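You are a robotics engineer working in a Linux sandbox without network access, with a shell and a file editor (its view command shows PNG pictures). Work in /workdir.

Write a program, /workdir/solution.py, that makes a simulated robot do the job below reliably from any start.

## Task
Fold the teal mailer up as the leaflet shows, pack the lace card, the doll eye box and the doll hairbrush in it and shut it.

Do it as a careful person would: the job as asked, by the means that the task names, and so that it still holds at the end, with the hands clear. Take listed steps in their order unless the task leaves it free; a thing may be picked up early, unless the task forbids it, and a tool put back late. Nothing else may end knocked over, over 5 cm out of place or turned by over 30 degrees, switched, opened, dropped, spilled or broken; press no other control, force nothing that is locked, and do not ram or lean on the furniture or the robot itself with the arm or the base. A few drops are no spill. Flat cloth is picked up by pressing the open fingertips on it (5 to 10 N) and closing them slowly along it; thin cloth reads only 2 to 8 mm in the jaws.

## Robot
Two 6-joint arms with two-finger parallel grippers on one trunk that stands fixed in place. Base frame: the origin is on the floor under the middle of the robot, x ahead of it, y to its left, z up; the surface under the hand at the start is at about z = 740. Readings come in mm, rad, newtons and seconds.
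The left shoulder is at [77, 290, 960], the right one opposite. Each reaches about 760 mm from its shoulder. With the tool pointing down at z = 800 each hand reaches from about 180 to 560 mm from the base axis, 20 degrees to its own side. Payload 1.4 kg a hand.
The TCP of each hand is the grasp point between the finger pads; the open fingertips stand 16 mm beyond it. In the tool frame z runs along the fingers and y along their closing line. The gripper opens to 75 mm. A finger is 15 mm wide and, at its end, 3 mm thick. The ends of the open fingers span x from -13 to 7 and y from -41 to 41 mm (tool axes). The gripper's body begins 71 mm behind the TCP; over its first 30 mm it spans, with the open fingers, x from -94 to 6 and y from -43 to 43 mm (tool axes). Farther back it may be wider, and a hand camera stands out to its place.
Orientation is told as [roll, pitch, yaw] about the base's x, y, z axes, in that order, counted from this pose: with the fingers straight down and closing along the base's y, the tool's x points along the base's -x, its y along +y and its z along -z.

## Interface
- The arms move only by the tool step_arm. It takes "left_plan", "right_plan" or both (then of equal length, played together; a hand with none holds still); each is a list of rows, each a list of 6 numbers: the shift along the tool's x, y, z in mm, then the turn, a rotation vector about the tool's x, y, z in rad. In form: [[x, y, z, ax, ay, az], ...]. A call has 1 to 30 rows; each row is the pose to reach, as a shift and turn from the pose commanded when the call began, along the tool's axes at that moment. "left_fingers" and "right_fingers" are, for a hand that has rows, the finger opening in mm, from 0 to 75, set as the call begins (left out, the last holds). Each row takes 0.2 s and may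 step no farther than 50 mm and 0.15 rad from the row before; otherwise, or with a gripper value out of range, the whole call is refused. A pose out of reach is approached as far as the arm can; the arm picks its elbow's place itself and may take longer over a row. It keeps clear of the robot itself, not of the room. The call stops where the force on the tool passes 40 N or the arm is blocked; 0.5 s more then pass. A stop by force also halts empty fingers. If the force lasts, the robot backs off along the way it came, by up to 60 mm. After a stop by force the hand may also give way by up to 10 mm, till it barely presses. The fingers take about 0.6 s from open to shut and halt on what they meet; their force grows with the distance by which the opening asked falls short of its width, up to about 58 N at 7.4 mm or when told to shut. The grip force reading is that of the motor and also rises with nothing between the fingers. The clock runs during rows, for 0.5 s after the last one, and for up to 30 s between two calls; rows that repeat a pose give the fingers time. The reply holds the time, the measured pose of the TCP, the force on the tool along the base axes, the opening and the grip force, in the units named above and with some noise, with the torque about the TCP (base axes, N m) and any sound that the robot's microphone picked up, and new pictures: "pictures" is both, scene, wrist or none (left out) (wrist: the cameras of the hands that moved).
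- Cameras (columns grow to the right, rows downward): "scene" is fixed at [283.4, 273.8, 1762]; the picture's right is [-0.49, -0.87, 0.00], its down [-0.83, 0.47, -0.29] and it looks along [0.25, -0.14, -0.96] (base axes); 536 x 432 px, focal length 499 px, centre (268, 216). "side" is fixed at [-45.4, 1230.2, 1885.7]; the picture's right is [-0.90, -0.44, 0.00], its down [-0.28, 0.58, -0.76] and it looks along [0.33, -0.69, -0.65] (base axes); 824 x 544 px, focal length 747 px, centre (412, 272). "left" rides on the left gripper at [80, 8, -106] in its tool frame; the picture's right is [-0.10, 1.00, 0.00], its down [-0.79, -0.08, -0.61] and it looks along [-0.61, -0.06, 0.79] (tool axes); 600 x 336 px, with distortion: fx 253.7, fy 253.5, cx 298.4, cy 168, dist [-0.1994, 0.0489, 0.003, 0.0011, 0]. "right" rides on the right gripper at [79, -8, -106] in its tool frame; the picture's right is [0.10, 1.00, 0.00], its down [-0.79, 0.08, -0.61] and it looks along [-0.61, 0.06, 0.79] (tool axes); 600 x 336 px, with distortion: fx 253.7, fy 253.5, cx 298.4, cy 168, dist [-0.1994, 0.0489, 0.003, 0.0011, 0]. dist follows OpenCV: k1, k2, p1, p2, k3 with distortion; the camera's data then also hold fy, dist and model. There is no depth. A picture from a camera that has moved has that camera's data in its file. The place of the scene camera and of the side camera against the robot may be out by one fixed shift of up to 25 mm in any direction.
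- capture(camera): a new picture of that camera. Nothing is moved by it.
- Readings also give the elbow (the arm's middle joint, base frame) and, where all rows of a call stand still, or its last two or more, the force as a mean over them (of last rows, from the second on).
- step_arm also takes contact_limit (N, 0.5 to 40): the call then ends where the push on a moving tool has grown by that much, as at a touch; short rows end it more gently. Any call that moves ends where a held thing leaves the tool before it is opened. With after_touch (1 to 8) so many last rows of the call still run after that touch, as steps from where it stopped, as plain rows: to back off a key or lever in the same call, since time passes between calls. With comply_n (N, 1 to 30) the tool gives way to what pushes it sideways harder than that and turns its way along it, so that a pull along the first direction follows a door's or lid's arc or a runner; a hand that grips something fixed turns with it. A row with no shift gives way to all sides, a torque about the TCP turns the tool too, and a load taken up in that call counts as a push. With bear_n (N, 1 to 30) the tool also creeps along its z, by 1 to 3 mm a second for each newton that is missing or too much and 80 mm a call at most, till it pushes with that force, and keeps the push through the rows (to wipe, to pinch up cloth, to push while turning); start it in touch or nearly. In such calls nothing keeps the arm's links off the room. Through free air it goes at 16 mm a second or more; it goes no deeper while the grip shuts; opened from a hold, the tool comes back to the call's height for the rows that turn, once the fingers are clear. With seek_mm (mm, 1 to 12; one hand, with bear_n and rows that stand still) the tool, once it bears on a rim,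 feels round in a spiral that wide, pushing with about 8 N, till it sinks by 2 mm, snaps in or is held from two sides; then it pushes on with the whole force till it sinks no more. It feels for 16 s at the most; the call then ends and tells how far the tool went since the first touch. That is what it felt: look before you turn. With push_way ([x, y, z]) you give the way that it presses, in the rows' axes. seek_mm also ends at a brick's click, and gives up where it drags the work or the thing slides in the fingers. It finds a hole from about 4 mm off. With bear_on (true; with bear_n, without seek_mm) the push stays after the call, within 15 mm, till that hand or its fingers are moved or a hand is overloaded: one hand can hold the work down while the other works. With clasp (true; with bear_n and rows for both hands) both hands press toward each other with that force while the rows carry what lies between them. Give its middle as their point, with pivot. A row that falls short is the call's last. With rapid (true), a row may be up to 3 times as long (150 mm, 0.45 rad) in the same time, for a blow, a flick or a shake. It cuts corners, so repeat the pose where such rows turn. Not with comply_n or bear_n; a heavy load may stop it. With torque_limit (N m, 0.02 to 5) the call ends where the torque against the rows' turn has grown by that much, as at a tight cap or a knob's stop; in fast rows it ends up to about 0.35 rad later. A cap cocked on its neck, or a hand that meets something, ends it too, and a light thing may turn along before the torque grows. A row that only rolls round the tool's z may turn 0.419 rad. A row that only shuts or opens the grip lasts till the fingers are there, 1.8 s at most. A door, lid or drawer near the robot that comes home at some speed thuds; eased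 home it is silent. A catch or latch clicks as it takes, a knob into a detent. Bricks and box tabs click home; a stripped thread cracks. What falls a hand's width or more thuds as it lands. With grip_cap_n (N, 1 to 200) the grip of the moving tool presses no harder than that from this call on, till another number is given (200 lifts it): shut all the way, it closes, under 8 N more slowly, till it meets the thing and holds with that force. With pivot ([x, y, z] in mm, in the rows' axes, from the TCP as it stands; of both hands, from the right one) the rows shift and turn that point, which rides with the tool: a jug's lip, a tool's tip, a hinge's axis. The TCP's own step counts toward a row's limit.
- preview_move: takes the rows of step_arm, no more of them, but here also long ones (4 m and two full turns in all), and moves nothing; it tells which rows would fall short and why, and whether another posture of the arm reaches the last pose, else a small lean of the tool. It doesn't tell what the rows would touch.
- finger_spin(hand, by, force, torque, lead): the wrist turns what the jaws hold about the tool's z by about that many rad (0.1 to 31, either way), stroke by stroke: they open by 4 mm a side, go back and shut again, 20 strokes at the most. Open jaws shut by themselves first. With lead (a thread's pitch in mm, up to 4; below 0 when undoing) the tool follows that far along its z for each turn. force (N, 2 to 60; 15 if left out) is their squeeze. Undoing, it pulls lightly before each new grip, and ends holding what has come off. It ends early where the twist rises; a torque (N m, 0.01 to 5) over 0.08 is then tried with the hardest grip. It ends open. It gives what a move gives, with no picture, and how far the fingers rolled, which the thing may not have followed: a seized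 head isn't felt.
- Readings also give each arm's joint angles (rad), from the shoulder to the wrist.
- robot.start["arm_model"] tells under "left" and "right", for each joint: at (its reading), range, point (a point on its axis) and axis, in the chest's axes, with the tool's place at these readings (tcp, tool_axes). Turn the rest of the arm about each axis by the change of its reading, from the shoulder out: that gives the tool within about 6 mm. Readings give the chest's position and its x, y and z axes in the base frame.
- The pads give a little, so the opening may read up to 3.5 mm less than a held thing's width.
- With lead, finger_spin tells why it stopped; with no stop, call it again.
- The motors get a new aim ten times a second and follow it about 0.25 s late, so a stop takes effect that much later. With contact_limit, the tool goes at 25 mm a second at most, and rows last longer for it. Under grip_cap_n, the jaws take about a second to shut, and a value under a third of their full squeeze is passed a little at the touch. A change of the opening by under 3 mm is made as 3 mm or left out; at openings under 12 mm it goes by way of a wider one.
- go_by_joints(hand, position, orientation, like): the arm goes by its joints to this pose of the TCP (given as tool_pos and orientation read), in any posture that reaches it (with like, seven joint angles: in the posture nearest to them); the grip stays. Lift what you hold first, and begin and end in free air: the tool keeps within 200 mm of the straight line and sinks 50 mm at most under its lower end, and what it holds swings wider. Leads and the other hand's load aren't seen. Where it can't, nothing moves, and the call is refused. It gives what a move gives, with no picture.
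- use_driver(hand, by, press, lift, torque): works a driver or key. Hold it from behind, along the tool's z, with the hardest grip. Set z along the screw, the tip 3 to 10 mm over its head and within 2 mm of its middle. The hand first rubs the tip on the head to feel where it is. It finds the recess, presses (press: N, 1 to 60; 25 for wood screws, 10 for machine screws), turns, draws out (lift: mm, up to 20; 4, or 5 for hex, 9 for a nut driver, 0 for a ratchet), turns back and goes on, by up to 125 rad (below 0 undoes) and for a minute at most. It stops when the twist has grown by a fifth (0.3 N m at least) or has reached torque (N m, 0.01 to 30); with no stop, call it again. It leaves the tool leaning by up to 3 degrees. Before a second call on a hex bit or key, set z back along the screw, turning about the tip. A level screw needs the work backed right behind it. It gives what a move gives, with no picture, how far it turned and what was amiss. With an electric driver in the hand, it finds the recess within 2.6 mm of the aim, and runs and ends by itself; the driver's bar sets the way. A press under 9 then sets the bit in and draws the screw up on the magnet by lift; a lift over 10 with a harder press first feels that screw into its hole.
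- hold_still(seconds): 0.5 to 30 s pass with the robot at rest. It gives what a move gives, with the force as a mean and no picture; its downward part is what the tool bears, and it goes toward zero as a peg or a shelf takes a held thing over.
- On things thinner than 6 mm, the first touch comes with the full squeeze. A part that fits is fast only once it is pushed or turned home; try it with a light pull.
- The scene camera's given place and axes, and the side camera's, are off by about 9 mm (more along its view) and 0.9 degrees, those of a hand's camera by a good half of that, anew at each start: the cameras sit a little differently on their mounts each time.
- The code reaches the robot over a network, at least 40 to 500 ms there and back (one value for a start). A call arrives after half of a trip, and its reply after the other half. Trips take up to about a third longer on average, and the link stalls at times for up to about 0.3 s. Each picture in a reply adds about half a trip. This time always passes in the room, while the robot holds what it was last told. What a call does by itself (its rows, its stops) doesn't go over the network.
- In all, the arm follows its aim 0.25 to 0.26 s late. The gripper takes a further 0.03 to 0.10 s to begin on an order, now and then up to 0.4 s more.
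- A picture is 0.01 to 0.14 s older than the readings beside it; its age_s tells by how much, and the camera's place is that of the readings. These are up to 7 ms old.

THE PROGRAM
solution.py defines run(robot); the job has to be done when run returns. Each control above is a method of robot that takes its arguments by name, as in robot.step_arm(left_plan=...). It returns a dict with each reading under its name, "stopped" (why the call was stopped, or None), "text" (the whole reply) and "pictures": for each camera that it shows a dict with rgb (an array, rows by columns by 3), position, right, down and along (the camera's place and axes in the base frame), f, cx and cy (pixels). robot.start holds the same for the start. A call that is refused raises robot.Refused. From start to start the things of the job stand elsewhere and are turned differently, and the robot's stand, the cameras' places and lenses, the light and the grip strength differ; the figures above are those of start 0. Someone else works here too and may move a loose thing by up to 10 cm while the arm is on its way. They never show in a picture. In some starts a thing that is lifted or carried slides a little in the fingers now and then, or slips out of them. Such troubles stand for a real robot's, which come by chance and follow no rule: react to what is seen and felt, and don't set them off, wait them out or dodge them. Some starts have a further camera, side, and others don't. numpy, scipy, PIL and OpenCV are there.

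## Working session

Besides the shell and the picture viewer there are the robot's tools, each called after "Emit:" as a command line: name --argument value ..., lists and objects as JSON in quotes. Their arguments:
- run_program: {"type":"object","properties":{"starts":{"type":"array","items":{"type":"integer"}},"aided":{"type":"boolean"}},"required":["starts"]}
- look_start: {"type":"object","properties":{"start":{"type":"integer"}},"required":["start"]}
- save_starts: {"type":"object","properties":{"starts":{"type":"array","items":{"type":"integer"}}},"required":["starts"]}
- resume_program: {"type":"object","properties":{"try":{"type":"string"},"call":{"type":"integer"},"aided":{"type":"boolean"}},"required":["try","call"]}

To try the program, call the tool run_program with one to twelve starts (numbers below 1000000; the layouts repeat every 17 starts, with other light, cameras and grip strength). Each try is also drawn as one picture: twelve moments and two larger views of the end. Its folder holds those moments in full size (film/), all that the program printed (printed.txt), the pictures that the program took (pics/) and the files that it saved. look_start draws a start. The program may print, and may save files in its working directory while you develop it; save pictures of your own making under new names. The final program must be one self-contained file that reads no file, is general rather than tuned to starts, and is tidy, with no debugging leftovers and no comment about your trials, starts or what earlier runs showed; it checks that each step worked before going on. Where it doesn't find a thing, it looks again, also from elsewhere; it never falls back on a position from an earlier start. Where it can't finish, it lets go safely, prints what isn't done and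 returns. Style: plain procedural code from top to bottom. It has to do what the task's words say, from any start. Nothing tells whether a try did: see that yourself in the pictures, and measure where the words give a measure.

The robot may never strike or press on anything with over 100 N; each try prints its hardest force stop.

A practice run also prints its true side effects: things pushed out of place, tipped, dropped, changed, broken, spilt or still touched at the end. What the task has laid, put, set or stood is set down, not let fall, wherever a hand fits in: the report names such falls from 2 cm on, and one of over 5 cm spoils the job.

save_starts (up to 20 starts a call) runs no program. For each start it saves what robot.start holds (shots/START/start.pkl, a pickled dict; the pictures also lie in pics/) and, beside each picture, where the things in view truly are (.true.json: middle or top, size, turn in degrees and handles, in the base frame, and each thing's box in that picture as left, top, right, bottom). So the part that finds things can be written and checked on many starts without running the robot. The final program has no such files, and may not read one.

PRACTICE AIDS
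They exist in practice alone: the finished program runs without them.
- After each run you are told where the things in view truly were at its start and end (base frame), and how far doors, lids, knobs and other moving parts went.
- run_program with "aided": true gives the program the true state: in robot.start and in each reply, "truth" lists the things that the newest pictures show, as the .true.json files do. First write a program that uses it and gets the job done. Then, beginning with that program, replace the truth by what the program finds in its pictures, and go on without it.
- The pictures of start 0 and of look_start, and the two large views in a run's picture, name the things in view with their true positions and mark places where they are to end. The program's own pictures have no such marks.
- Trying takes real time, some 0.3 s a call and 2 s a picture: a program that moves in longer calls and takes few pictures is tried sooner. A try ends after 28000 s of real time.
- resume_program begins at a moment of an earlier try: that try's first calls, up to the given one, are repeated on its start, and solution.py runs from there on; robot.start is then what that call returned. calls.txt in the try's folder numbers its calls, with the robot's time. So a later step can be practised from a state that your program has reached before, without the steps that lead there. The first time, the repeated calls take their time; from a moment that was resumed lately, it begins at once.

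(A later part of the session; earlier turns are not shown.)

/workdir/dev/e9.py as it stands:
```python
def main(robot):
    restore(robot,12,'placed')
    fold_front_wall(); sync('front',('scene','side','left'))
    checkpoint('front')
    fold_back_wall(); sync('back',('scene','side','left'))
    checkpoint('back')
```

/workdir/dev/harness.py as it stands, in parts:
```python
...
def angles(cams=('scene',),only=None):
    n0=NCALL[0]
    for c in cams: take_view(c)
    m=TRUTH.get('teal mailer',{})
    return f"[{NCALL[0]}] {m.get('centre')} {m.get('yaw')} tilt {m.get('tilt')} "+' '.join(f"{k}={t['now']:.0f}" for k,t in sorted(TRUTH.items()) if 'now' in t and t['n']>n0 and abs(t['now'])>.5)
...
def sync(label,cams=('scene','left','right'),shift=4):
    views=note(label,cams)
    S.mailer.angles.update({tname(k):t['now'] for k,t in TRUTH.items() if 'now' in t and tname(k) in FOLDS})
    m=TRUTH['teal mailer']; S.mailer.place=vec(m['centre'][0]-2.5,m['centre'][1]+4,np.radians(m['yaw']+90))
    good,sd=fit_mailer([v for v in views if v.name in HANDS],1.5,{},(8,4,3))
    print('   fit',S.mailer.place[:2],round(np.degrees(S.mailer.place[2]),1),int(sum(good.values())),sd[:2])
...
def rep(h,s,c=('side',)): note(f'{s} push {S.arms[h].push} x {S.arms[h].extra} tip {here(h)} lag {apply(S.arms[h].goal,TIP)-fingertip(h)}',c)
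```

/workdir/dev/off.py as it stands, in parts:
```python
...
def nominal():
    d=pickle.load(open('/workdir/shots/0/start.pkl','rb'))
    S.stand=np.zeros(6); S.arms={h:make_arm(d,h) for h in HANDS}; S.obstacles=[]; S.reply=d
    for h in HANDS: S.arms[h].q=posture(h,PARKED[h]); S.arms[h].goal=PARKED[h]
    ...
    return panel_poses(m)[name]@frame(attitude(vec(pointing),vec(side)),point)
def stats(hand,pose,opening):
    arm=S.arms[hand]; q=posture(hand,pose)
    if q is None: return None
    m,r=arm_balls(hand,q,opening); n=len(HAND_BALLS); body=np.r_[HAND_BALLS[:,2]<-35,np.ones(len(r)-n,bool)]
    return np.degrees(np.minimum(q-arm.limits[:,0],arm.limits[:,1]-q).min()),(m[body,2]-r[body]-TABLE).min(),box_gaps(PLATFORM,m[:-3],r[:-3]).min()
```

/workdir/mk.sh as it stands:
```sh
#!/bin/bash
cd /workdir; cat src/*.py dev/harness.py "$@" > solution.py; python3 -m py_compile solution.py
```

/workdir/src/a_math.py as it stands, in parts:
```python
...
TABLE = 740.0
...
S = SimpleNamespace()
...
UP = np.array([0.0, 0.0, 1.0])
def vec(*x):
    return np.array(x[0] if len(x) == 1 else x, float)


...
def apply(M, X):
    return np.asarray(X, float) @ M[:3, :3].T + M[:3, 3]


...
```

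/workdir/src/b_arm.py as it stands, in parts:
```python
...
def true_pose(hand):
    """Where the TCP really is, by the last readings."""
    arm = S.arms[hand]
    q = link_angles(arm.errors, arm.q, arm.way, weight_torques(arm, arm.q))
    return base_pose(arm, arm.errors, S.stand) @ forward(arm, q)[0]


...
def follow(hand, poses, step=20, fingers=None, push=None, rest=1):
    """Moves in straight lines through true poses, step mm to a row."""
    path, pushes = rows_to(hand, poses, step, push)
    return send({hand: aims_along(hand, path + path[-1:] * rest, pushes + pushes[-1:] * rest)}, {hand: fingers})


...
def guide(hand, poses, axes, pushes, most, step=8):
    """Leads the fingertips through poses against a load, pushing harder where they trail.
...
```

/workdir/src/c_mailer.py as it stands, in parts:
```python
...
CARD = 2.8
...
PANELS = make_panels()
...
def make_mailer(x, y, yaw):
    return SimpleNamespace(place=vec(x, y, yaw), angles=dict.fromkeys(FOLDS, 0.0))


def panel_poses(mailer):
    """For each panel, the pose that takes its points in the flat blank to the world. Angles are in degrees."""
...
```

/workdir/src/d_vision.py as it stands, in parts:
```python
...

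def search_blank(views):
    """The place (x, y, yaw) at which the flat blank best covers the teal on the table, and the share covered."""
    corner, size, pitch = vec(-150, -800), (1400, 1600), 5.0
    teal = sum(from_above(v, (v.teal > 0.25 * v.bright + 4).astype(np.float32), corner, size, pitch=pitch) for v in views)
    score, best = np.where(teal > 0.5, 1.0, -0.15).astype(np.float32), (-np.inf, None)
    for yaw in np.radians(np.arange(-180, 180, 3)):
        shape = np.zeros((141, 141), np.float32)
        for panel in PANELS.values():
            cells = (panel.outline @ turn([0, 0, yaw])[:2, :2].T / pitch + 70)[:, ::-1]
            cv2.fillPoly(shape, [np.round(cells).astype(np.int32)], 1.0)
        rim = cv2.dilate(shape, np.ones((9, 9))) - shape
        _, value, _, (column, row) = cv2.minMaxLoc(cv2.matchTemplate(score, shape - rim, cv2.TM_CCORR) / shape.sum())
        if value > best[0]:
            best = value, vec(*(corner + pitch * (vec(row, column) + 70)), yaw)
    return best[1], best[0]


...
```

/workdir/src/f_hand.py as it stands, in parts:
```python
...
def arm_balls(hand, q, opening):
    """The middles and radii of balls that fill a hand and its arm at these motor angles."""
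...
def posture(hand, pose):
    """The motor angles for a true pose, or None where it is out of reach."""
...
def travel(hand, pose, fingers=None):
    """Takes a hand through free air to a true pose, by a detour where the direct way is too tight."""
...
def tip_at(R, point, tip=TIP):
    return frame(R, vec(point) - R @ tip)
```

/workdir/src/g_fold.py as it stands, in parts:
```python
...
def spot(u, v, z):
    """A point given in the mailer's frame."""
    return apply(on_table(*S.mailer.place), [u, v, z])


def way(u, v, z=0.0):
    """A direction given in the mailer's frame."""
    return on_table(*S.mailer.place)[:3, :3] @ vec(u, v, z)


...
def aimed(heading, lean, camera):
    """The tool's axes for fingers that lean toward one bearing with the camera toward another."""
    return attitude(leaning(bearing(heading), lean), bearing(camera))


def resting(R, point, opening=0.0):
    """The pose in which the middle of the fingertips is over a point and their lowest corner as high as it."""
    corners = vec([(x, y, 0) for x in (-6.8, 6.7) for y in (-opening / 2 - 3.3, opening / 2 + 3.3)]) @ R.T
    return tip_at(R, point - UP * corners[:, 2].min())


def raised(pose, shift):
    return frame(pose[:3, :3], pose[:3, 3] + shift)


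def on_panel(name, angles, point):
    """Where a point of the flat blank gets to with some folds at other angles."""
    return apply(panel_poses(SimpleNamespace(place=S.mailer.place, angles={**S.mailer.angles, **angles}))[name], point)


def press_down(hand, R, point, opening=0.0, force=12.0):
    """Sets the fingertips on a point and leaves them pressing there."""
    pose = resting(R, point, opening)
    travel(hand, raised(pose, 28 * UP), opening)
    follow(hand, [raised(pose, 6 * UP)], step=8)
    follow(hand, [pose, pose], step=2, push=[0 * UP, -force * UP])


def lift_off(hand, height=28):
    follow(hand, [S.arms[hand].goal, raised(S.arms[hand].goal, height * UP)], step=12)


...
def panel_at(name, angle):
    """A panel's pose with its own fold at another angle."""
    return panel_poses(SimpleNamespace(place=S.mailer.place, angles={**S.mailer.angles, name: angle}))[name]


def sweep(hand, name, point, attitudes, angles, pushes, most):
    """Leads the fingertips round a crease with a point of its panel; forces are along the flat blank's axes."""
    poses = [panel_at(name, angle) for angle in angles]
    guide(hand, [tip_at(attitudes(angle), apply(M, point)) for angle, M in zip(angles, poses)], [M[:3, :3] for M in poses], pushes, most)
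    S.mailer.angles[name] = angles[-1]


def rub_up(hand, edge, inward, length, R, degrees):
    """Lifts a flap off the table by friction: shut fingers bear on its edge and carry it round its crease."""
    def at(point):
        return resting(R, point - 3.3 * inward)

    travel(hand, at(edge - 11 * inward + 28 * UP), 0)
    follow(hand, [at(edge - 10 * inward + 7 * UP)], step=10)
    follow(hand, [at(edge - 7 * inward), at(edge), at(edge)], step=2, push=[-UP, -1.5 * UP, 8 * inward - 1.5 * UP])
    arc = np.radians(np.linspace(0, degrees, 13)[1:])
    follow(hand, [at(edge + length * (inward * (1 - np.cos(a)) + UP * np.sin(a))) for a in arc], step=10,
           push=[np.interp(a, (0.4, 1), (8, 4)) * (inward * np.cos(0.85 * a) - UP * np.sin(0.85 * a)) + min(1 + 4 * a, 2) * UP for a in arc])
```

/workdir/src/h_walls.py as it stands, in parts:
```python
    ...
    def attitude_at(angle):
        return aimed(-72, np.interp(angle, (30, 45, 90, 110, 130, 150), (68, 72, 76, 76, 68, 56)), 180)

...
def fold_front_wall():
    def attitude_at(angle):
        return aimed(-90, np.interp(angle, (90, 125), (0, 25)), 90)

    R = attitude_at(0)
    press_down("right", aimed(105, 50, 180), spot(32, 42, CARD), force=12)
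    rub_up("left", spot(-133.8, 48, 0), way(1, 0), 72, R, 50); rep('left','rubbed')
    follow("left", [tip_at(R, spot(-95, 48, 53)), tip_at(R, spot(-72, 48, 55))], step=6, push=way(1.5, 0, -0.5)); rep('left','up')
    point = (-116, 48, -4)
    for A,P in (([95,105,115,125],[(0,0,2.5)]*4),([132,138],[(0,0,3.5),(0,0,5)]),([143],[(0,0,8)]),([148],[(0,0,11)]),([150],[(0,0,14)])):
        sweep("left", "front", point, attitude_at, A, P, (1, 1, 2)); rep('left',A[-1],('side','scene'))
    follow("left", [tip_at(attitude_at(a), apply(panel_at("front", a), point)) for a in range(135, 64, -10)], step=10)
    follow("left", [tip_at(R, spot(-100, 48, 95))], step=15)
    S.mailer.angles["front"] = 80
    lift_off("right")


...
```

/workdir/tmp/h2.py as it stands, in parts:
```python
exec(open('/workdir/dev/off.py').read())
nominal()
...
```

Emit:
resume_program --try "012_start5" --call 102 --aided true

```text
start 5: the program crashed; ended at 212 s after 39 calls; force stops 0; side effects: mailer lid is still touched; picture: runs/024_start5/film.png
truly, at the start (base frame, mm): teal mailer middle [386.0, 19.0, 741.0], turned -92.0 degrees; lace card middle [515.0, -240.0, 748.0], turned 31.0 degrees; teal mailer inside top [390.0, 19.0, 743.0], turned -92.0 degrees; doll eye box middle [673.0, -175.0, 748.0], turned -64.0 degrees; doll hairbrush middle [595.0, -211.0, 748.0], turned -94.0 degrees; teal mailer front wall middle [288.0, 23.0, 741.0], turned to 0.0 degrees (shut 90.0, open 0.0); teal mailer left front ear middle [293.0, 145.0, 741.0], turned to -0.0 degrees (shut 90.0, open 0.0); teal mailer right front ear middle [285.0, -100.0, 741.0], turned to -0.0 degrees (shut 90.0, open 0.0); teal mailer left outer wall middle [391.0, 154.0, 741.0], turned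 to 0.0 degrees (shut 90.0, open 0.0); teal mailer right outer wall middle [381.0, -116.0, 741.0], turned to -0.0 degrees (shut 90.0, open 0.0); teal mailer left wall top middle [392.0, 194.0, 741.0], turned to 0.0 degrees (shut 90.0, open 0.0); pinned hair strip middle [335.0, -358.0, 756.0], turned 180.0 degrees; teal mailer back wall middle [484.0, 15.0, 741.0], turned to -0.0 degrees (shut 90.0, open 0.0); pinned hair strip middle [335.0, -646.0, 756.0], turned 0.0 degrees; teal mailer right wall top middle [379.0, -156.0, 741.0], turned to 0.0 degrees (shut 90.0, open 0.0); teal mailer left inner wall middle [393.0, 233.0, 741.0], turned to 0.0 degrees (shut 90.0, open 0.0)
truly, at the end (base frame, mm): teal mailer middle [425.0, 97.0, 742.0], turned -100.0 degrees; lace card middle [515.0, -240.0, 748.0], turned 31.0 degrees; teal mailer inside top [429.0, 96.0, 743.0], turned -100.0 degrees; doll eye box middle [673.0, -175.0, 748.0], turned -64.0 degrees; doll hairbrush middle [595.0, -211.0, 748.0], turned -94.0 degrees; teal mailer right lid wing middle [596.0, -51.0, 742.0], turned to 0.3 degrees (shut 90.0, open 0.0); teal mailer lid middle [616.0, 62.0, 741.0], turned to 0.0 degrees (shut 90.0, open 0.0); teal mailer right back ear middle [498.0, -41.0, 742.0], turned to 0.3 degrees (shut 90.0, open 0.0); teal mailer back wall middle [522.0, 79.0, 742.0], turned to -0.0 degrees (shut 90.0, open 0.0); teal mailer front wall middle [332.0, 114.0, 757.0], turned to 25.0 degrees (shut 90.0, open 0.0); teal mailer tuck flap middle [708.0, 45.0, 741.0], turned to 0.0 degrees (shut 90.0, open 0.0); teal mailer left front ear middle [355.0, 234.0, 756.0], turned to -0.0 degrees (shut 90.0, open 0.0); teal mailer left lid wing middle [637.0, 174.0, 742.0], turned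 to 0.1 degrees (shut 90.0, open 0.0); teal mailer right front ear middle [311.0, -7.0, 756.0], turned to -0.0 degrees (shut 90.0, open 0.0); teal mailer right outer wall middle [401.0, -36.0, 742.0], turned to 0.1 degrees (shut 90.0, open 0.0); teal mailer left back ear middle [542.0, 200.0, 742.0], turned to 0.1 degrees (shut 90.0, open 0.0)
truly, parts that move: teal mailer front wall turns from 90 (shut) to 0 (open) degrees: 0 at the start, 0 to 54 on the way, 25 at the end; teal mailer left front ear turns from 90 (shut) to 0 (open) degrees: -0 at the start, -0 to -0 on the way, -0 at the end; teal mailer right front ear turns from 90 (shut) to 0 (open) degrees: -0 at the start, -0 to -0 on the way, -0 at the end; teal mailer left outer wall turns from 90 (shut) to 0 (open) degrees: 0 at the start, 0 to 1.1 on the way, 0.1 at the end; teal mailer right outer wall turns from 90 (shut) to 0 (open) degrees: -0 at the start, -0 to 0.6 on the way, 0.1 at the end; teal mailer left wall top turns from 90 (shut) to 0 (open) degrees: 0 at the start, -0.1 to 0 on the way, -0.1 at the end; teal mailer back wall turns from 90 (shut) to 0 (open) degrees: -0 at the start, -0 to 7.7 on the way, -0 at the end; teal mailer right wall top turns from 90 (shut) to 0 (open) degrees: 0 at the start, -0.1 to 0 on the way, -0.1 at the end
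resumed; off by [np.float64(0.1), np.float64(0.1)]
rubbed push [ 3.6 -0.1 -1.3] x [0. 0. 0.] tip [-114.4   44.6   51.8] lag [3.  3.4 3.4] [110] [380.0, 96.0, 750.0] 0 t8 back=8 front=22 F [-5 -1 -5] [-1 -2 12]
up push [ 1.5 -0.  -0.5] x [0. 0. 0.] tip [-102.4   55.    50. ] lag [30.3 -7.4  5. ] [112] [386.0, 100.0, 746.0] -4 t4 back=4 front=31 F [-8  0 -1] [-1  0 11]
125 push [ 3.7 -0.3 -2.5] x [-1.  0.  2.] tip [-92.1  55.9  45.6] lag [57.3 -8.8  3.6] [118] [390.0, 99.0, 741.0] -5 t0 front=41 F [-8  0  8] [ 0 -3 12]
138 push [ 5.4 -0.1 -4.5] x [-1.  -0.4  2. ] tip [-80.9  62.5  32.6] lag [ 56.1 -15.3   9.3] [122] [406.0, 99.0, 741.0] -8 t0 front=28 F [-16   2   7] [ 2 -2 10]
143 push [ 6.8 -0.5 -7.4] x [-1.  -1.   1.8] tip [-76.1  65.6  24.6] lag [ 54.6 -18.4  13.9] [125] [413.0, 98.0, 741.0] -9 t0 front=22 F [-16   1   6] [ 2 -1 10]
148 push [  7.6  -1.1 -10.3] x [-1.  -1.   1.6] tip [-58.6  66.5  23.1] lag [ 40.2 -19.1  11.8] [128] [430.0, 96.0, 741.0] -11 t0 front=21 F [-13   2   4] [1 0 9]
150 push [  8.6  -1.1 -13. ] x [-1.  -1.   1.2] tip [-58.3  66.7  21.5] lag [ 41.  -19.3  11.9] [131] [430.0, 96.0, 741.0] -11 t0 front=18 F [-16   2   6] [ 3 -2 11]
front [137] [425.0, 97.0, 741.0] -10 t0 front=25 F [ 0  1 -3] [ 4  3 -3]
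   fit [421.3 101.3] -10.0 70 [0.7 1.1]
CHECKPOINT front call 138 t 203.3
real 34 cpu 1
Traceback (most recent call last):
  File "solution.py", line 1050, in run
    try: main(robot)
         ~~~~^^^^^^^
  File "solution.py", line 1071, in main
    fold_back_wall(); sync('back',('scene','side','left'))
    ~~~~~~~~~~~~~~^^
  File "solution.py", line 1006, in fold_back_wall
    rub_up("left", spot(198, 149.9, 0), way(0, -1), 63, aimed(0, 18, 180), 60)
    ~~~~~~^^^^^^^^^^^^^^^^^^^^^^^^^^^^^^^^^^^^^^^^^^^^^^^^^^^^^^^^^^^^^^^^^^^^
  File "solution.py", line 946, in rub_up
    travel(hand, at(edge - 11 * inward + 28 * UP), 0)
    ~~~~~~^^^^^^^^^^^^^^^^^^^^^^^^^^^^^^^^^^^^^^^^^^^
  File "solution.py", line 816, in travel
    raise Trouble(f"the {hand} hand cannot reach {pose[:3, 3].round()}")
<run_path>.Trouble: the left hand cannot reach [639. 229. 785.]
```

```bash
cd /workdir; python3 - <<'E'
s=open('tmp/h1.py').read()
a=s.index('def search'); b=s.index('R=aimed(0,0,90)')
open('dev/off.py','a').write(s[a:b].replace("def search(LB,spots,idx,n=3):","def search(LB,spots,idx,n=3,hand='right',heads=range(30,121,15),leans=(25,38,50,57)):").replace("for hd in range(30,121,15)","for hd in heads").replace("in(25,38,50,57):\n      for c","in leans:\n      for c").replace("stats('right'","stats(hand").replace("arm_balls('right',posture('right',pose)","arm_balls(hand,posture(hand,pose)")+"def shot(hand,pose,op=0): return (vec(list(panel_poses(S.mailer).values())),arm_balls(hand,posture(hand,pose),op))\n")
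E
cat > tmp/h1.py <<'E'
exec(open('/workdir/dev/off.py').read())
nominal(); S.mailer=make_mailer(368,100,0)
R=aimed(0,0,90); LB=[]
for a in(0,50,80):
    S.mailer.angles['front']=a; LB.append(shot('left',tip_at(R,on_panel('front',{},(-145 if a==0 else -136,48,0)))))
search(LB,((-25,45),(-15,45),(-5,45)),[1,5,11])
E
python3 tmp/h1.py
```

```text
(15, -25, 45, 120, 50, 180, array([ 39.,  13., 134.]), 21, 20)
(10, -25, 45, 120, 57, 240, array([ 32.,  23., 138.]), 10, 20)
(3, -25, 45, 120, 50, 210, array([ 39.,  27., 133.]), 3, 14)
(19, -15, 45, 120, 57, 240, array([ 32.,  23., 132.]), 19, 24)
(17, -15, 45, 120, 50, 180, array([ 39.,  13., 128.]), 25, 22)
(12, -15, 45, 120, 57, 210, array([ 32.,  19., 127.]), 12, 31)
(24, -5, 45, 120, 57, 240, array([ 32.,  23., 125.]), 29, 29)
(22, -5, 45, 120, 57, 210, array([ 32.,  19., 120.]), 22, 36)
(21, -5, 45, 120, 50, 180, array([ 39.,  13., 121.]), 31, 26)
```

```bash
cd /workdir; cat > tmp/h1.py <<'E'
exec(open('/workdir/dev/off.py').read())
nominal(); S.mailer=make_mailer(368,100,0); LB=[]
for a in(0,50,90,125,140,150):
    S.mailer.angles['front']=a; LB.append(shot('left',tip_at(aimed(-90, np.interp(a, (90, 125), (0, 25)), 90),on_panel('front',{},(-145 if a==0 else -116,48,0 if a==0 else -4)))))
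search(LB,((0,45),(8,45)),[1,5,11],heads=(105,120,135),leans=(45,50,57))
E
python3 tmp/h1.py; python3 - <<'E'
s=open('/workdir/src/h_walls.py').read()
a=s.index('    R = attitude_at(0)'); b=s.index("    point = (-116, 48, -4)")
s=s[:a]+'''    R = attitude_at(0)
    press_down("right", aimed(120, 57, 240), spot(2, 45, CARD), force=13)
    rub_up("left", spot(-133.8, 48, 0), way(1, 0), 72, R, 45); rep('left','rubbed')
    sweep("left", "front", (-134, 48, -3), attitude_at, (52, 60, 68, 76, 84), (1.5, 0, 1.5), (1, 1, 2)); rep('left','up')
    guide("left", [tip_at(R, spot(-70, 48, z)) for z in (66, 60, 56)], np.eye(3), way(1.5, 0, -1.5), (1, 1, 2)); rep('left','slid')
    S.arms["left"].extra = np.zeros(3)
'''+s[b:]
open('/workdir/src/h_walls.py','w').write(s)
E
./mk.sh dev/e9.py
```

```text
(5, 0, 45, 120, 50, 210, array([ 33.,  27., 114.]), 5, 21)
(4, 0, 45, 120, 45, 210, array([ 30.,  31., 111.]), 4, 13)
(4, 0, 45, 120, 50, 180, array([ 36.,  13., 117.]), 4, 14)
(10, 8, 45, 120, 50, 180, array([ 27.,  13., 108.]), 10, 18)
(9, 8, 45, 120, 45, 210, array([17., 31., 97.]), 9, 16)
(5, 8, 45, 105, 50, 180, array([ 43.,  22., 143.]), 5, 14)
```

Emit:
resume_program --try "012_start5" --call 102 --aided true

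```text
start 5: the program ran to its end; ended at 310 s after 124 calls; force stops 0; side effects: none; picture: runs/025_start5/film.png
truly, at the start (base frame, mm): teal mailer middle [386.0, 19.0, 741.0], turned -92.0 degrees; lace card middle [515.0, -240.0, 748.0], turned 31.0 degrees; teal mailer inside top [390.0, 19.0, 743.0], turned -92.0 degrees; doll eye box middle [673.0, -175.0, 748.0], turned -64.0 degrees; doll hairbrush middle [595.0, -211.0, 748.0], turned -94.0 degrees; teal mailer front wall middle [288.0, 23.0, 741.0], turned to 0.0 degrees (shut 90.0, open 0.0); teal mailer left front ear middle [293.0, 145.0, 741.0], turned to -0.0 degrees (shut 90.0, open 0.0); teal mailer right front ear middle [285.0, -100.0, 741.0], turned to -0.0 degrees (shut 90.0, open 0.0); teal mailer left outer wall middle [391.0, 154.0, 741.0], turned to 0.0 degrees (shut 90.0, open 0.0); teal mailer right outer wall middle [381.0, -116.0, 741.0], turned to -0.0 degrees (shut 90.0, open 0.0); teal mailer left wall top middle [392.0, 194.0, 741.0], turned to 0.0 degrees (shut 90.0, open 0.0); pinned hair strip middle [335.0, -358.0, 756.0], turned 180.0 degrees; teal mailer back wall middle [484.0, 15.0, 741.0], turned to -0.0 degrees (shut 90.0, open 0.0); pinned hair strip middle [335.0, -646.0, 756.0], turned 0.0 degrees; teal mailer right wall top middle [379.0, -156.0, 741.0], turned to 0.0 degrees (shut 90.0, open 0.0); teal mailer left inner wall middle [393.0, 233.0, 741.0], turned to 0.0 degrees (shut 90.0, open 0.0)
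truly, at the end (base frame, mm): teal mailer middle [367.0, 92.0, 741.0], turned -97.0 degrees; lace card middle [515.0, -240.0, 748.0], turned 31.0 degrees; teal mailer inside top [371.0, 91.0, 743.0], turned -97.0 degrees; doll eye box middle [673.0, -175.0, 748.0], turned -64.0 degrees; doll hairbrush middle [595.0, -211.0, 748.0], turned -94.0 degrees; teal mailer right inner wall middle [341.0, -121.0, 742.0], turned to -0.0 degrees (shut 90.0, open 0.0); teal mailer right wall top middle [345.0, -82.0, 742.0], turned to -0.1 degrees (shut 90.0, open 0.0); teal mailer right outer wall middle [350.0, -42.0, 742.0], turned to 0.0 degrees (shut 90.0, open 0.0); teal mailer left back ear middle [478.0, 201.0, 742.0], turned to 0.2 degrees (shut 90.0, open 0.0); teal mailer right front ear middle [257.0, -18.0, 749.0], turned to -0.0 degrees (shut 90.0, open 0.0); teal mailer left lid wing middle [574.0, 179.0, 752.0], turned to 21.9 degrees (shut 90.0, open 0.0); teal mailer left wall top middle [389.0, 265.0, 742.0], turned to -0.0 degrees (shut 90.0, open 0.0); teal mailer left inner wall middle [394.0, 304.0, 742.0], turned to -0.0 degrees (shut 90.0, open 0.0); teal mailer left outer wall middle [384.0, 226.0, 742.0], turned to 0.0 degrees (shut 90.0, open 0.0); teal mailer right back ear middle [448.0, -42.0, 742.0], turned to 0.1 degrees (shut 90.0, open 0.0); teal mailer back wall middle [465.0, 80.0, 742.0], turned to 0.4 degrees (shut 90.0, open 0.0)
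truly, parts that move: teal mailer front wall turns from 90 (shut) to 0 (open) degrees: 0 at the start, 0 to 12.7 on the way, 12.7 at the end; teal mailer left front ear turns from 90 (shut) to 0 (open) degrees: -0 at the start, -0 to 0.1 on the way, 0.1 at the end; teal mailer right front ear turns from 90 (shut) to 0 (open) degrees: -0 at the start, -0 to -0 on the way, -0 at the end; teal mailer left outer wall turns from 90 (shut) to 0 (open) degrees: 0 at the start, 0 to 0.2 on the way, 0 at the end; teal mailer right outer wall turns from 90 (shut) to 0 (open) degrees: -0 at the start, -0 to 0.1 on the way, 0 at the end; teal mailer left wall top turns from 90 (shut) to 0 (open) degrees: 0 at the start, 0 to 0 on the way, -0 at the end; teal mailer back wall turns from 90 (shut) to 0 (open) degrees: -0 at the start, -0 to 15.3 on the way, 0.4 at the end; teal mailer right wall top turns from 90 (shut) to 0 (open) degrees: 0 at the start, -0.1 to 0 on the way, -0.1 at the end
0, 97.0, 741.0] -1 t0 front=13 F [ 0 -1 -1] [ 0  0 13]
up push [ 0.2 -0.1 -0.5] x [-1.  -0.1 -1.3] tip [-73.1  47.6  71.9] lag [-0.4  0.4  1.2] [116] [374.0, 97.0, 741.0] -1 t0 front=13 F [-3  1 -1] [ 2  1 13]
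slid push [ 0.5 -0.1 -1. ] x [-1.  -0.1  0.9] tip [-68.1  47.8  54.6] lag [-1.9  0.3  1.4] [120] [374.0, 97.0, 741.0] -1 t0 front=13 F [ 1 -1  1] [ 1  0 14]
125 push [ 0.3  0.  -0.6] x [-0.  0. -2.] tip [-35.   49.1  47.1] lag [ 0.4 -1.1  2. ] [126] [374.0, 97.0, 741.0] -1 t0 front=13 F [ 0 -2  2] [ 0  0 13]
138 push [ 2.1 -0.1 -2.1] x [ 0.1  0.1 -2. ] tip [-12.3  46.4  41.9] lag [-12.3   1.8  -0. ] [130] [374.0, 97.0, 741.0] -1 t0 front=13 F [-3  0  2] [ 0  0 13]
143 push [ 3.5  0.  -4.9] x [ 0.2 -0.2 -2. ] tip [-8.8 51.7 34.4] lag [-12.5  -3.5   4.1] [133] [374.0, 97.0, 741.0] -1 t0 front=13 F [-2 -1  1] [ 0  0 12]
148 push [ 4.6 -0.2 -7.7] x [ 0.5 -0.2 -2. ] tip [ 1.4 49.9 30. ] lag [-19.6  -1.6   4.9] [136] [374.0, 97.0, 741.0] -1 t0 front=13 F [-2  1  1] [ 0  1 12]
150 push [  5.5  -0.3 -10.7] x [ 1.  -0.6 -2. ] tip [ 4.7 53.2 28.5] lag [-21.8  -4.9   4.8] [139] [374.0, 97.0, 741.0] -1 t0 front=13 F [ 2 -1 -2] [ 0  0 13]
front [145] [374.0, 97.0, 741.0] -1 t0 front=13 F [ 1  0 -3] [ 6  3 -2]
   fit [370.1 101.1] -0.6 55 [0.7 1.1]
CHECKPOINT front call 146 t 208.1
wing [156] [374.0, 97.0, 742.0] -1 t0 Lwing=8 F [ 6 -1 -1] [-3 -2 14]
   fit [371.2 101.4] -0.9 102 [0.7 0.8]
lifted [186] [367.0, 92.0, 741.0] -7 t0 front=13 Lwing=22 F [-5 -3  1] [ 0  1 15]
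   fit [364.5  95.7] -6.9 104 [0.7 0.6]
CHECKPOINT b45 call 187 t 273.5
120 push [ 1.   0.2 -2.2] x [ 0.5 -0.  -2.3] tip [32.9 74.6 71.7] lag [ 0.7 -2.7  9.9] [200] [367.0, 92.0, 741.0] -7 t0 front=13 Lwing=22 F [ 4  2 -3] [-1  0 15]
135 push [ 0.7 -0.4 -2.1] x [ 0.5 -0.6 -2. ] tip [ 3.6 74.6 57.9] lag [ 3.1 -3.   8.4] [206] [367.0, 92.0, 741.0] -7 t0 front=13 F [ 0  0 -2] [ 2  1 -1]
144 push [-0.2 -0.7 -6.1] x [ 0.5 -1.  -2. ] tip [-10.   77.9  38.7] lag [ 6.7 -6.8 18.3] [210] [367.0, 92.0, 741.0] -7 t0 front=13 F [ 2  1 -3] [1 2 0]
148 push [-0.  -1.  -8.3] x [ 0.5 -1.  -2. ] tip [-15.2  81.   28.1] lag [  7.8 -10.   24.4] [213] [367.0, 92.0, 741.0] -7 t0 front=13 F [ 1  1 -2] [2 2 0]
150 push [  0.1  -1.  -10.5] x [ 0.5 -1.  -2. ] tip [-15.7  85.2  20.4] lag [  6.1 -14.   29.6] [216] [367.0, 92.0, 741.0] -7 t0 front=13 F [-1  1 -2] [1 2 0]
back [225] [367.0, 92.0, 741.0] -7 t0 Lwing=22 F [-7 -5  3] [ 1  2 -1]
   fit [364.9  95.6] -7.0 123 [0.8 0.7]
CHECKPOINT back call 226 t 310.4
real 76 cpu 2
```

```bash
cd /workdir; python3 - <<'E'
s=open('src/g_fold.py').read()
a=s.index('def rub_up')
s=s[:a]+'''def rub_up(hand, name, point, R, end):
    """Raises a flap by friction: shut fingers, set down beside a point of its edge, bear on it and carry it round its crease."""
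    panel, start = PANELS[name], S.mailer.angles[name]
    outward = np.cross(UP, panel.axis)
    angles = np.linspace(start, end, 2 + int((end - start) / 7))
    poses = [panel_at(name, angle) for angle in angles]
    edge, out = apply(poses[0], (*point, 0)), way(*outward)

    def at(place):
        return resting(R, place + 3.3 * out - (edge[2] - TABLE) * UP)

    travel(hand, at(edge + 11 * out + 28 * UP), 0)
    follow(hand, [at(edge + 10 * out + 7 * UP)], step=10)
    firm = np.interp(angles, (0, 60, 90), (8, 8, 8) if start < 4 else (5.5, 2, 1))
    follow(hand, [at(edge + 7 * out), at(edge), at(edge)], step=2, push=[-UP, -1.5 * UP, -firm[0] * out - 1.5 * UP])
    guide(hand, [at(apply(M, (*point, 0))) for M in poses[1:]], [M[:3, :3] for M in poses[1:]],
          [1.5 * UP - f * outward for f in firm[1:]], abs(panel.axis) + 2.5 * UP)
    S.mailer.angles[name] = end


def let_go(hand, shift):
    follow(hand, [raised(true_pose(hand), 0 * UP), raised(S.arms[hand].goal, shift)], step=10)
'''
open('src/g_fold.py','w').write(s)
s=open('src/h_walls.py').read()
a=s.index('    press_down("right", aimed(120, 57, 240)'); b=s.index("    point = (-116, 48, -4)")
s=s[:a]+'''    press_down("right", aimed(120, 52, 195), spot(4, 45, CARD), force=13)
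    rub_up("left", "front", (-133.8, 48), R, 38); rep('left','rubbed')
    let_go("left", way(-24, 0, 8)); sync('one',('scene','left'))
    rub_up("left", "front", (-133.8, 48), R, 88); rep('left','rubbed')
    S.arms["left"].extra = np.zeros(3)
'''+s[b:]
s=s.replace("point = (-116, 48, -4)","point = (-119, 48, -4)")
a=s.index('    rub_up("left", spot(198'); b=s.index('    lift_off("right")\n    press_down("right", aimed(45')
s=s[:a]+'''    for end in (38, 62):
        rub_up("left", "left wing", (198, 149.9), aimed(0, 18, 180), end); rep('left','rubbed',('left',))
        let_go("left", way(0, 24 if end < 40 else 45, 8)); sync('wing',('scene','left'))
'''+s[b:]
open('src/h_walls.py','w').write(s)
E
./mk.sh dev/e9.py
```

```text
(no output)
```

Emit:
resume_program --try "012_start5" --call 102 --aided true

```text
start 5: the program ran to its end; ended at 343 s after 158 calls; force stops 0; side effects: mailer right front ear is still touched; picture: runs/026_start5/film.png
truly, at the start (base frame, mm): teal mailer middle [386.0, 19.0, 741.0], turned -92.0 degrees; lace card middle [515.0, -240.0, 748.0], turned 31.0 degrees; teal mailer inside top [390.0, 19.0, 743.0], turned -92.0 degrees; doll eye box middle [673.0, -175.0, 748.0], turned -64.0 degrees; doll hairbrush middle [595.0, -211.0, 748.0], turned -94.0 degrees; teal mailer front wall middle [288.0, 23.0, 741.0], turned to 0.0 degrees (shut 90.0, open 0.0); teal mailer left front ear middle [293.0, 145.0, 741.0], turned to -0.0 degrees (shut 90.0, open 0.0); teal mailer right front ear middle [285.0, -100.0, 741.0], turned to -0.0 degrees (shut 90.0, open 0.0); teal mailer left outer wall middle [391.0, 154.0, 741.0], turned to 0.0 degrees (shut 90.0, open 0.0); teal mailer right outer wall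 middle [381.0, -116.0, 741.0], turned to -0.0 degrees (shut 90.0, open 0.0); teal mailer left wall top middle [392.0, 194.0, 741.0], turned to 0.0 degrees (shut 90.0, open 0.0); pinned hair strip middle [335.0, -358.0, 756.0], turned 180.0 degrees; teal mailer back wall middle [484.0, 15.0, 741.0], turned to -0.0 degrees (shut 90.0, open 0.0); pinned hair strip middle [335.0, -646.0, 756.0], turned 0.0 degrees; teal mailer right wall top middle [379.0, -156.0, 741.0], turned to 0.0 degrees (shut 90.0, open 0.0); teal mailer left inner wall middle [393.0, 233.0, 741.0], turned to 0.0 degrees (shut 90.0, open 0.0)
truly, at the end (base frame, mm): teal mailer middle [375.0, 48.0, 744.0], turned -71.0 degrees; lace card middle [515.0, -240.0, 748.0], turned 31.0 degrees; teal mailer inside top [379.0, 49.0, 746.0], turned -71.0 degrees; doll eye box middle [673.0, -175.0, 748.0], turned -64.0 degrees; doll hairbrush middle [595.0, -211.0, 748.0], turned -94.0 degrees; teal mailer right front ear middle [344.0, -92.0, 780.0], turned to -10.6 degrees (shut 90.0, open 0.0); teal mailer right outer wall middle [418.0, -80.0, 744.0], turned to 0.0 degrees (shut 90.0, open 0.0); teal mailer right wall top middle [431.0, -118.0, 744.0], turned to -0.1 degrees (shut 90.0, open 0.0); teal mailer left lid wing middle [520.0, 214.0, 780.0], turned to 27.1 degrees (shut 90.0, open 0.0); teal mailer right inner wall middle [444.0, -155.0, 744.0], turned to -0.0 degrees (shut 90.0, open 0.0); teal mailer left back ear middle [427.0, 194.0, 749.0], turned to -0.2 degrees (shut 90.0, open 0.0); teal mailer front wall middle [310.0, 26.0, 783.0], turned to 74.3 degrees (shut 90.0, open 0.0); teal mailer right back ear middle [505.0, -38.0, 749.0], turned to 0.1 degrees (shut 90.0, open 0.0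); teal mailer lid middle [557.0, 109.0, 768.0], turned to -1.7 degrees (shut 90.0, open 0.0); teal mailer left wall top middle [320.0, 213.0, 744.0], turned to -0.0 degrees (shut 90.0, open 0.0); teal mailer left inner wall middle [307.0, 251.0, 744.0], turned to -0.0 degrees (shut 90.0, open 0.0)
truly, parts that move: teal mailer front wall turns from 90 (shut) to 0 (open) degrees: 0 at the start, 0 to 147.5 on the way, 74.3 at the end; teal mailer left front ear turns from 90 (shut) to 0 (open) degrees: -0 at the start, -28.1 to 0.1 on the way, -10.4 at the end; teal mailer right front ear turns from 90 (shut) to 0 (open) degrees: -0 at the start, -28.1 to -0 on the way, -10.6 at the end; teal mailer left outer wall turns from 90 (shut) to 0 (open) degrees: 0 at the start, 0 to 2.1 on the way, 0 at the end; teal mailer right outer wall turns from 90 (shut) to 0 (open) degrees: -0 at the start, -0 to 0.4 on the way, 0 at the end; teal mailer left wall top turns from 90 (shut) to 0 (open) degrees: 0 at the start, 0 to 0 on the way, -0 at the end; teal mailer back wall turns from 90 (shut) to 0 (open) degrees: -0 at the start, -0.1 to 58.2 on the way, 15 at the end; teal mailer right wall top turns from 90 (shut) to 0 (open) degrees: 0 at the start, -0.1 to 0 on the way, -0.1 at the end
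-5.9] x [-0.7  0.6  0.1] tip [-18.5  48.4  41.1] lag [-0.3 -0.4 -0.7] [146] [380.0, 95.0, 741.0] 1 t0 front=140 LFear=-10 RFear=-10 F [-6 -2  6] [-2 -2 13]
148 push [ 6.5  0.7 -9. ] x [-0.6  0.5  0.5] tip [-16.1  48.6  37.7] lag [ 0.5 -0.6 -1.2] [149] [380.0, 95.0, 741.0] 1 t0 front=144 LFear=-19 RFear=-19 F [-10  -1  11] [-2 -2 13]
150 push [  7.8   0.6 -12.2] x [-0.6  0.4  0.5] tip [-14.   48.7  34.8] lag [-0.4 -0.8  0. ] [152] [380.0, 95.0, 741.0] 1 t0 front=148 LFear=-28 RFear=-28 F [-10   0  12] [-2 -2 13]
front [158] [379.0, 95.0, 741.0] 1 t0 front=82 LFear=-11 RFear=-11 F [ 1  1 -2] [ 3  3 -1]
   fit [377.   98.7] 0.6 47 [0.8 1.1]
CHECKPOINT front call 159 t 223.1
rubbed push [ 0.6 -8.2 -2.6] x [0.6 0.  1.6] tip [195.1 136.9  38.1] lag [2.8 3.8 3. ] [172] [380.0, 95.0, 742.0] 0 t0 Lwing=35 F [-2  8  0] [ 1  0 14]
wing [175] [380.0, 95.0, 742.0] 0 t0 Lwing=13 F [4 0 0] [ 0  0 14]
   fit [377.1  99.7] 0.5 99 [0.7 0.8]
rubbed push [ 1.  -2.8 -0.7] x [1.  0.  0.4] tip [195.6 119.1  44.7] lag [ 2.5  2.  -0.3] [187] [380.0, 95.0, 742.0] 0 t0 Lwing=63 F [0 3 0] [ 2  1 14]
wing [190] [380.0, 95.0, 742.0] 0 t0 Lwing=30 F [10 -1 -2] [ 0  0 14]
   fit [378.   99.2] 0.4 103 [0.7 0.7]
lifted [220] [381.0, 95.0, 741.0] 0 t0 back=14 front=71 LFear=-10 Lwing=36 lid=-2 RFear=-10 F [-6 -1  1] [-3  0 18]
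   fit [378.7  98.6] -0.0 69 [0.7 0.7]
CHECKPOINT b45 call 221 t 305.9
120 push [ 1.4  0.1 -1.8] x [ 0.5 -0.3 -2.4] tip [37.5 76.  73.5] lag [-3.6 -4.   8.1] [234] [381.0, 95.0, 741.0] 0 t0 back=14 front=71 LFear=-10 Lwing=27 lid=-2 RFear=-10 F [ 1 -1 -4] [-2  0 18]
135 push [ 0.7 -0.8 -2.1] x [ 0.5 -0.8 -2. ] tip [ 6.4 73.8 58.7] lag [ 0.6 -1.8  7.7] [240] [375.0, 48.0, 745.0] 19 t3 back=15 front=74 LFear=-10 Lwing=27 RFear=-11 F [ 2  1 -2] [ 1  3 -1]
144 push [-0.1 -1.  -6.1] x [ 0.5 -1.  -2. ] tip [-10.7  76.9  39.2] lag [ 8.2 -4.9 17.8] [244] [375.0, 48.0, 744.0] 19 t3 back=15 front=74 LFear=-10 Lwing=27 F [ 3  1 -2] [ 2  2 -2]
148 push [ 0.1 -1.  -8.3] x [ 0.5 -1.  -2. ] tip [-13.9  81.6  28.9] lag [ 7.6 -9.6 23.6] [247] [375.0, 48.0, 744.0] 19 t3 back=15 front=74 LFear=-10 Lwing=27 F [-1  1 -3] [ 3  2 -1]
150 push [  0.3  -1.  -10.5] x [ 0.5 -1.  -2. ] tip [-13.1  85.3  21.6] lag [  5.1 -13.3  28.5] [250] [375.0, 48.0, 744.0] 19 t3 back=15 front=74 LFear=-10 Lwing=27 F [ 1  2 -1] [ 3  2 -2]
back [259] [375.0, 48.0, 744.0] 19 t3 front=74 Lwing=27 lid=-2 F [-2 -4  2] [ 2  2 -1]
   fit [372.2  52.8] 19.4 32 [1.1 1.4]
CHECKPOINT back call 260 t 342.5
real 116 cpu 2
```

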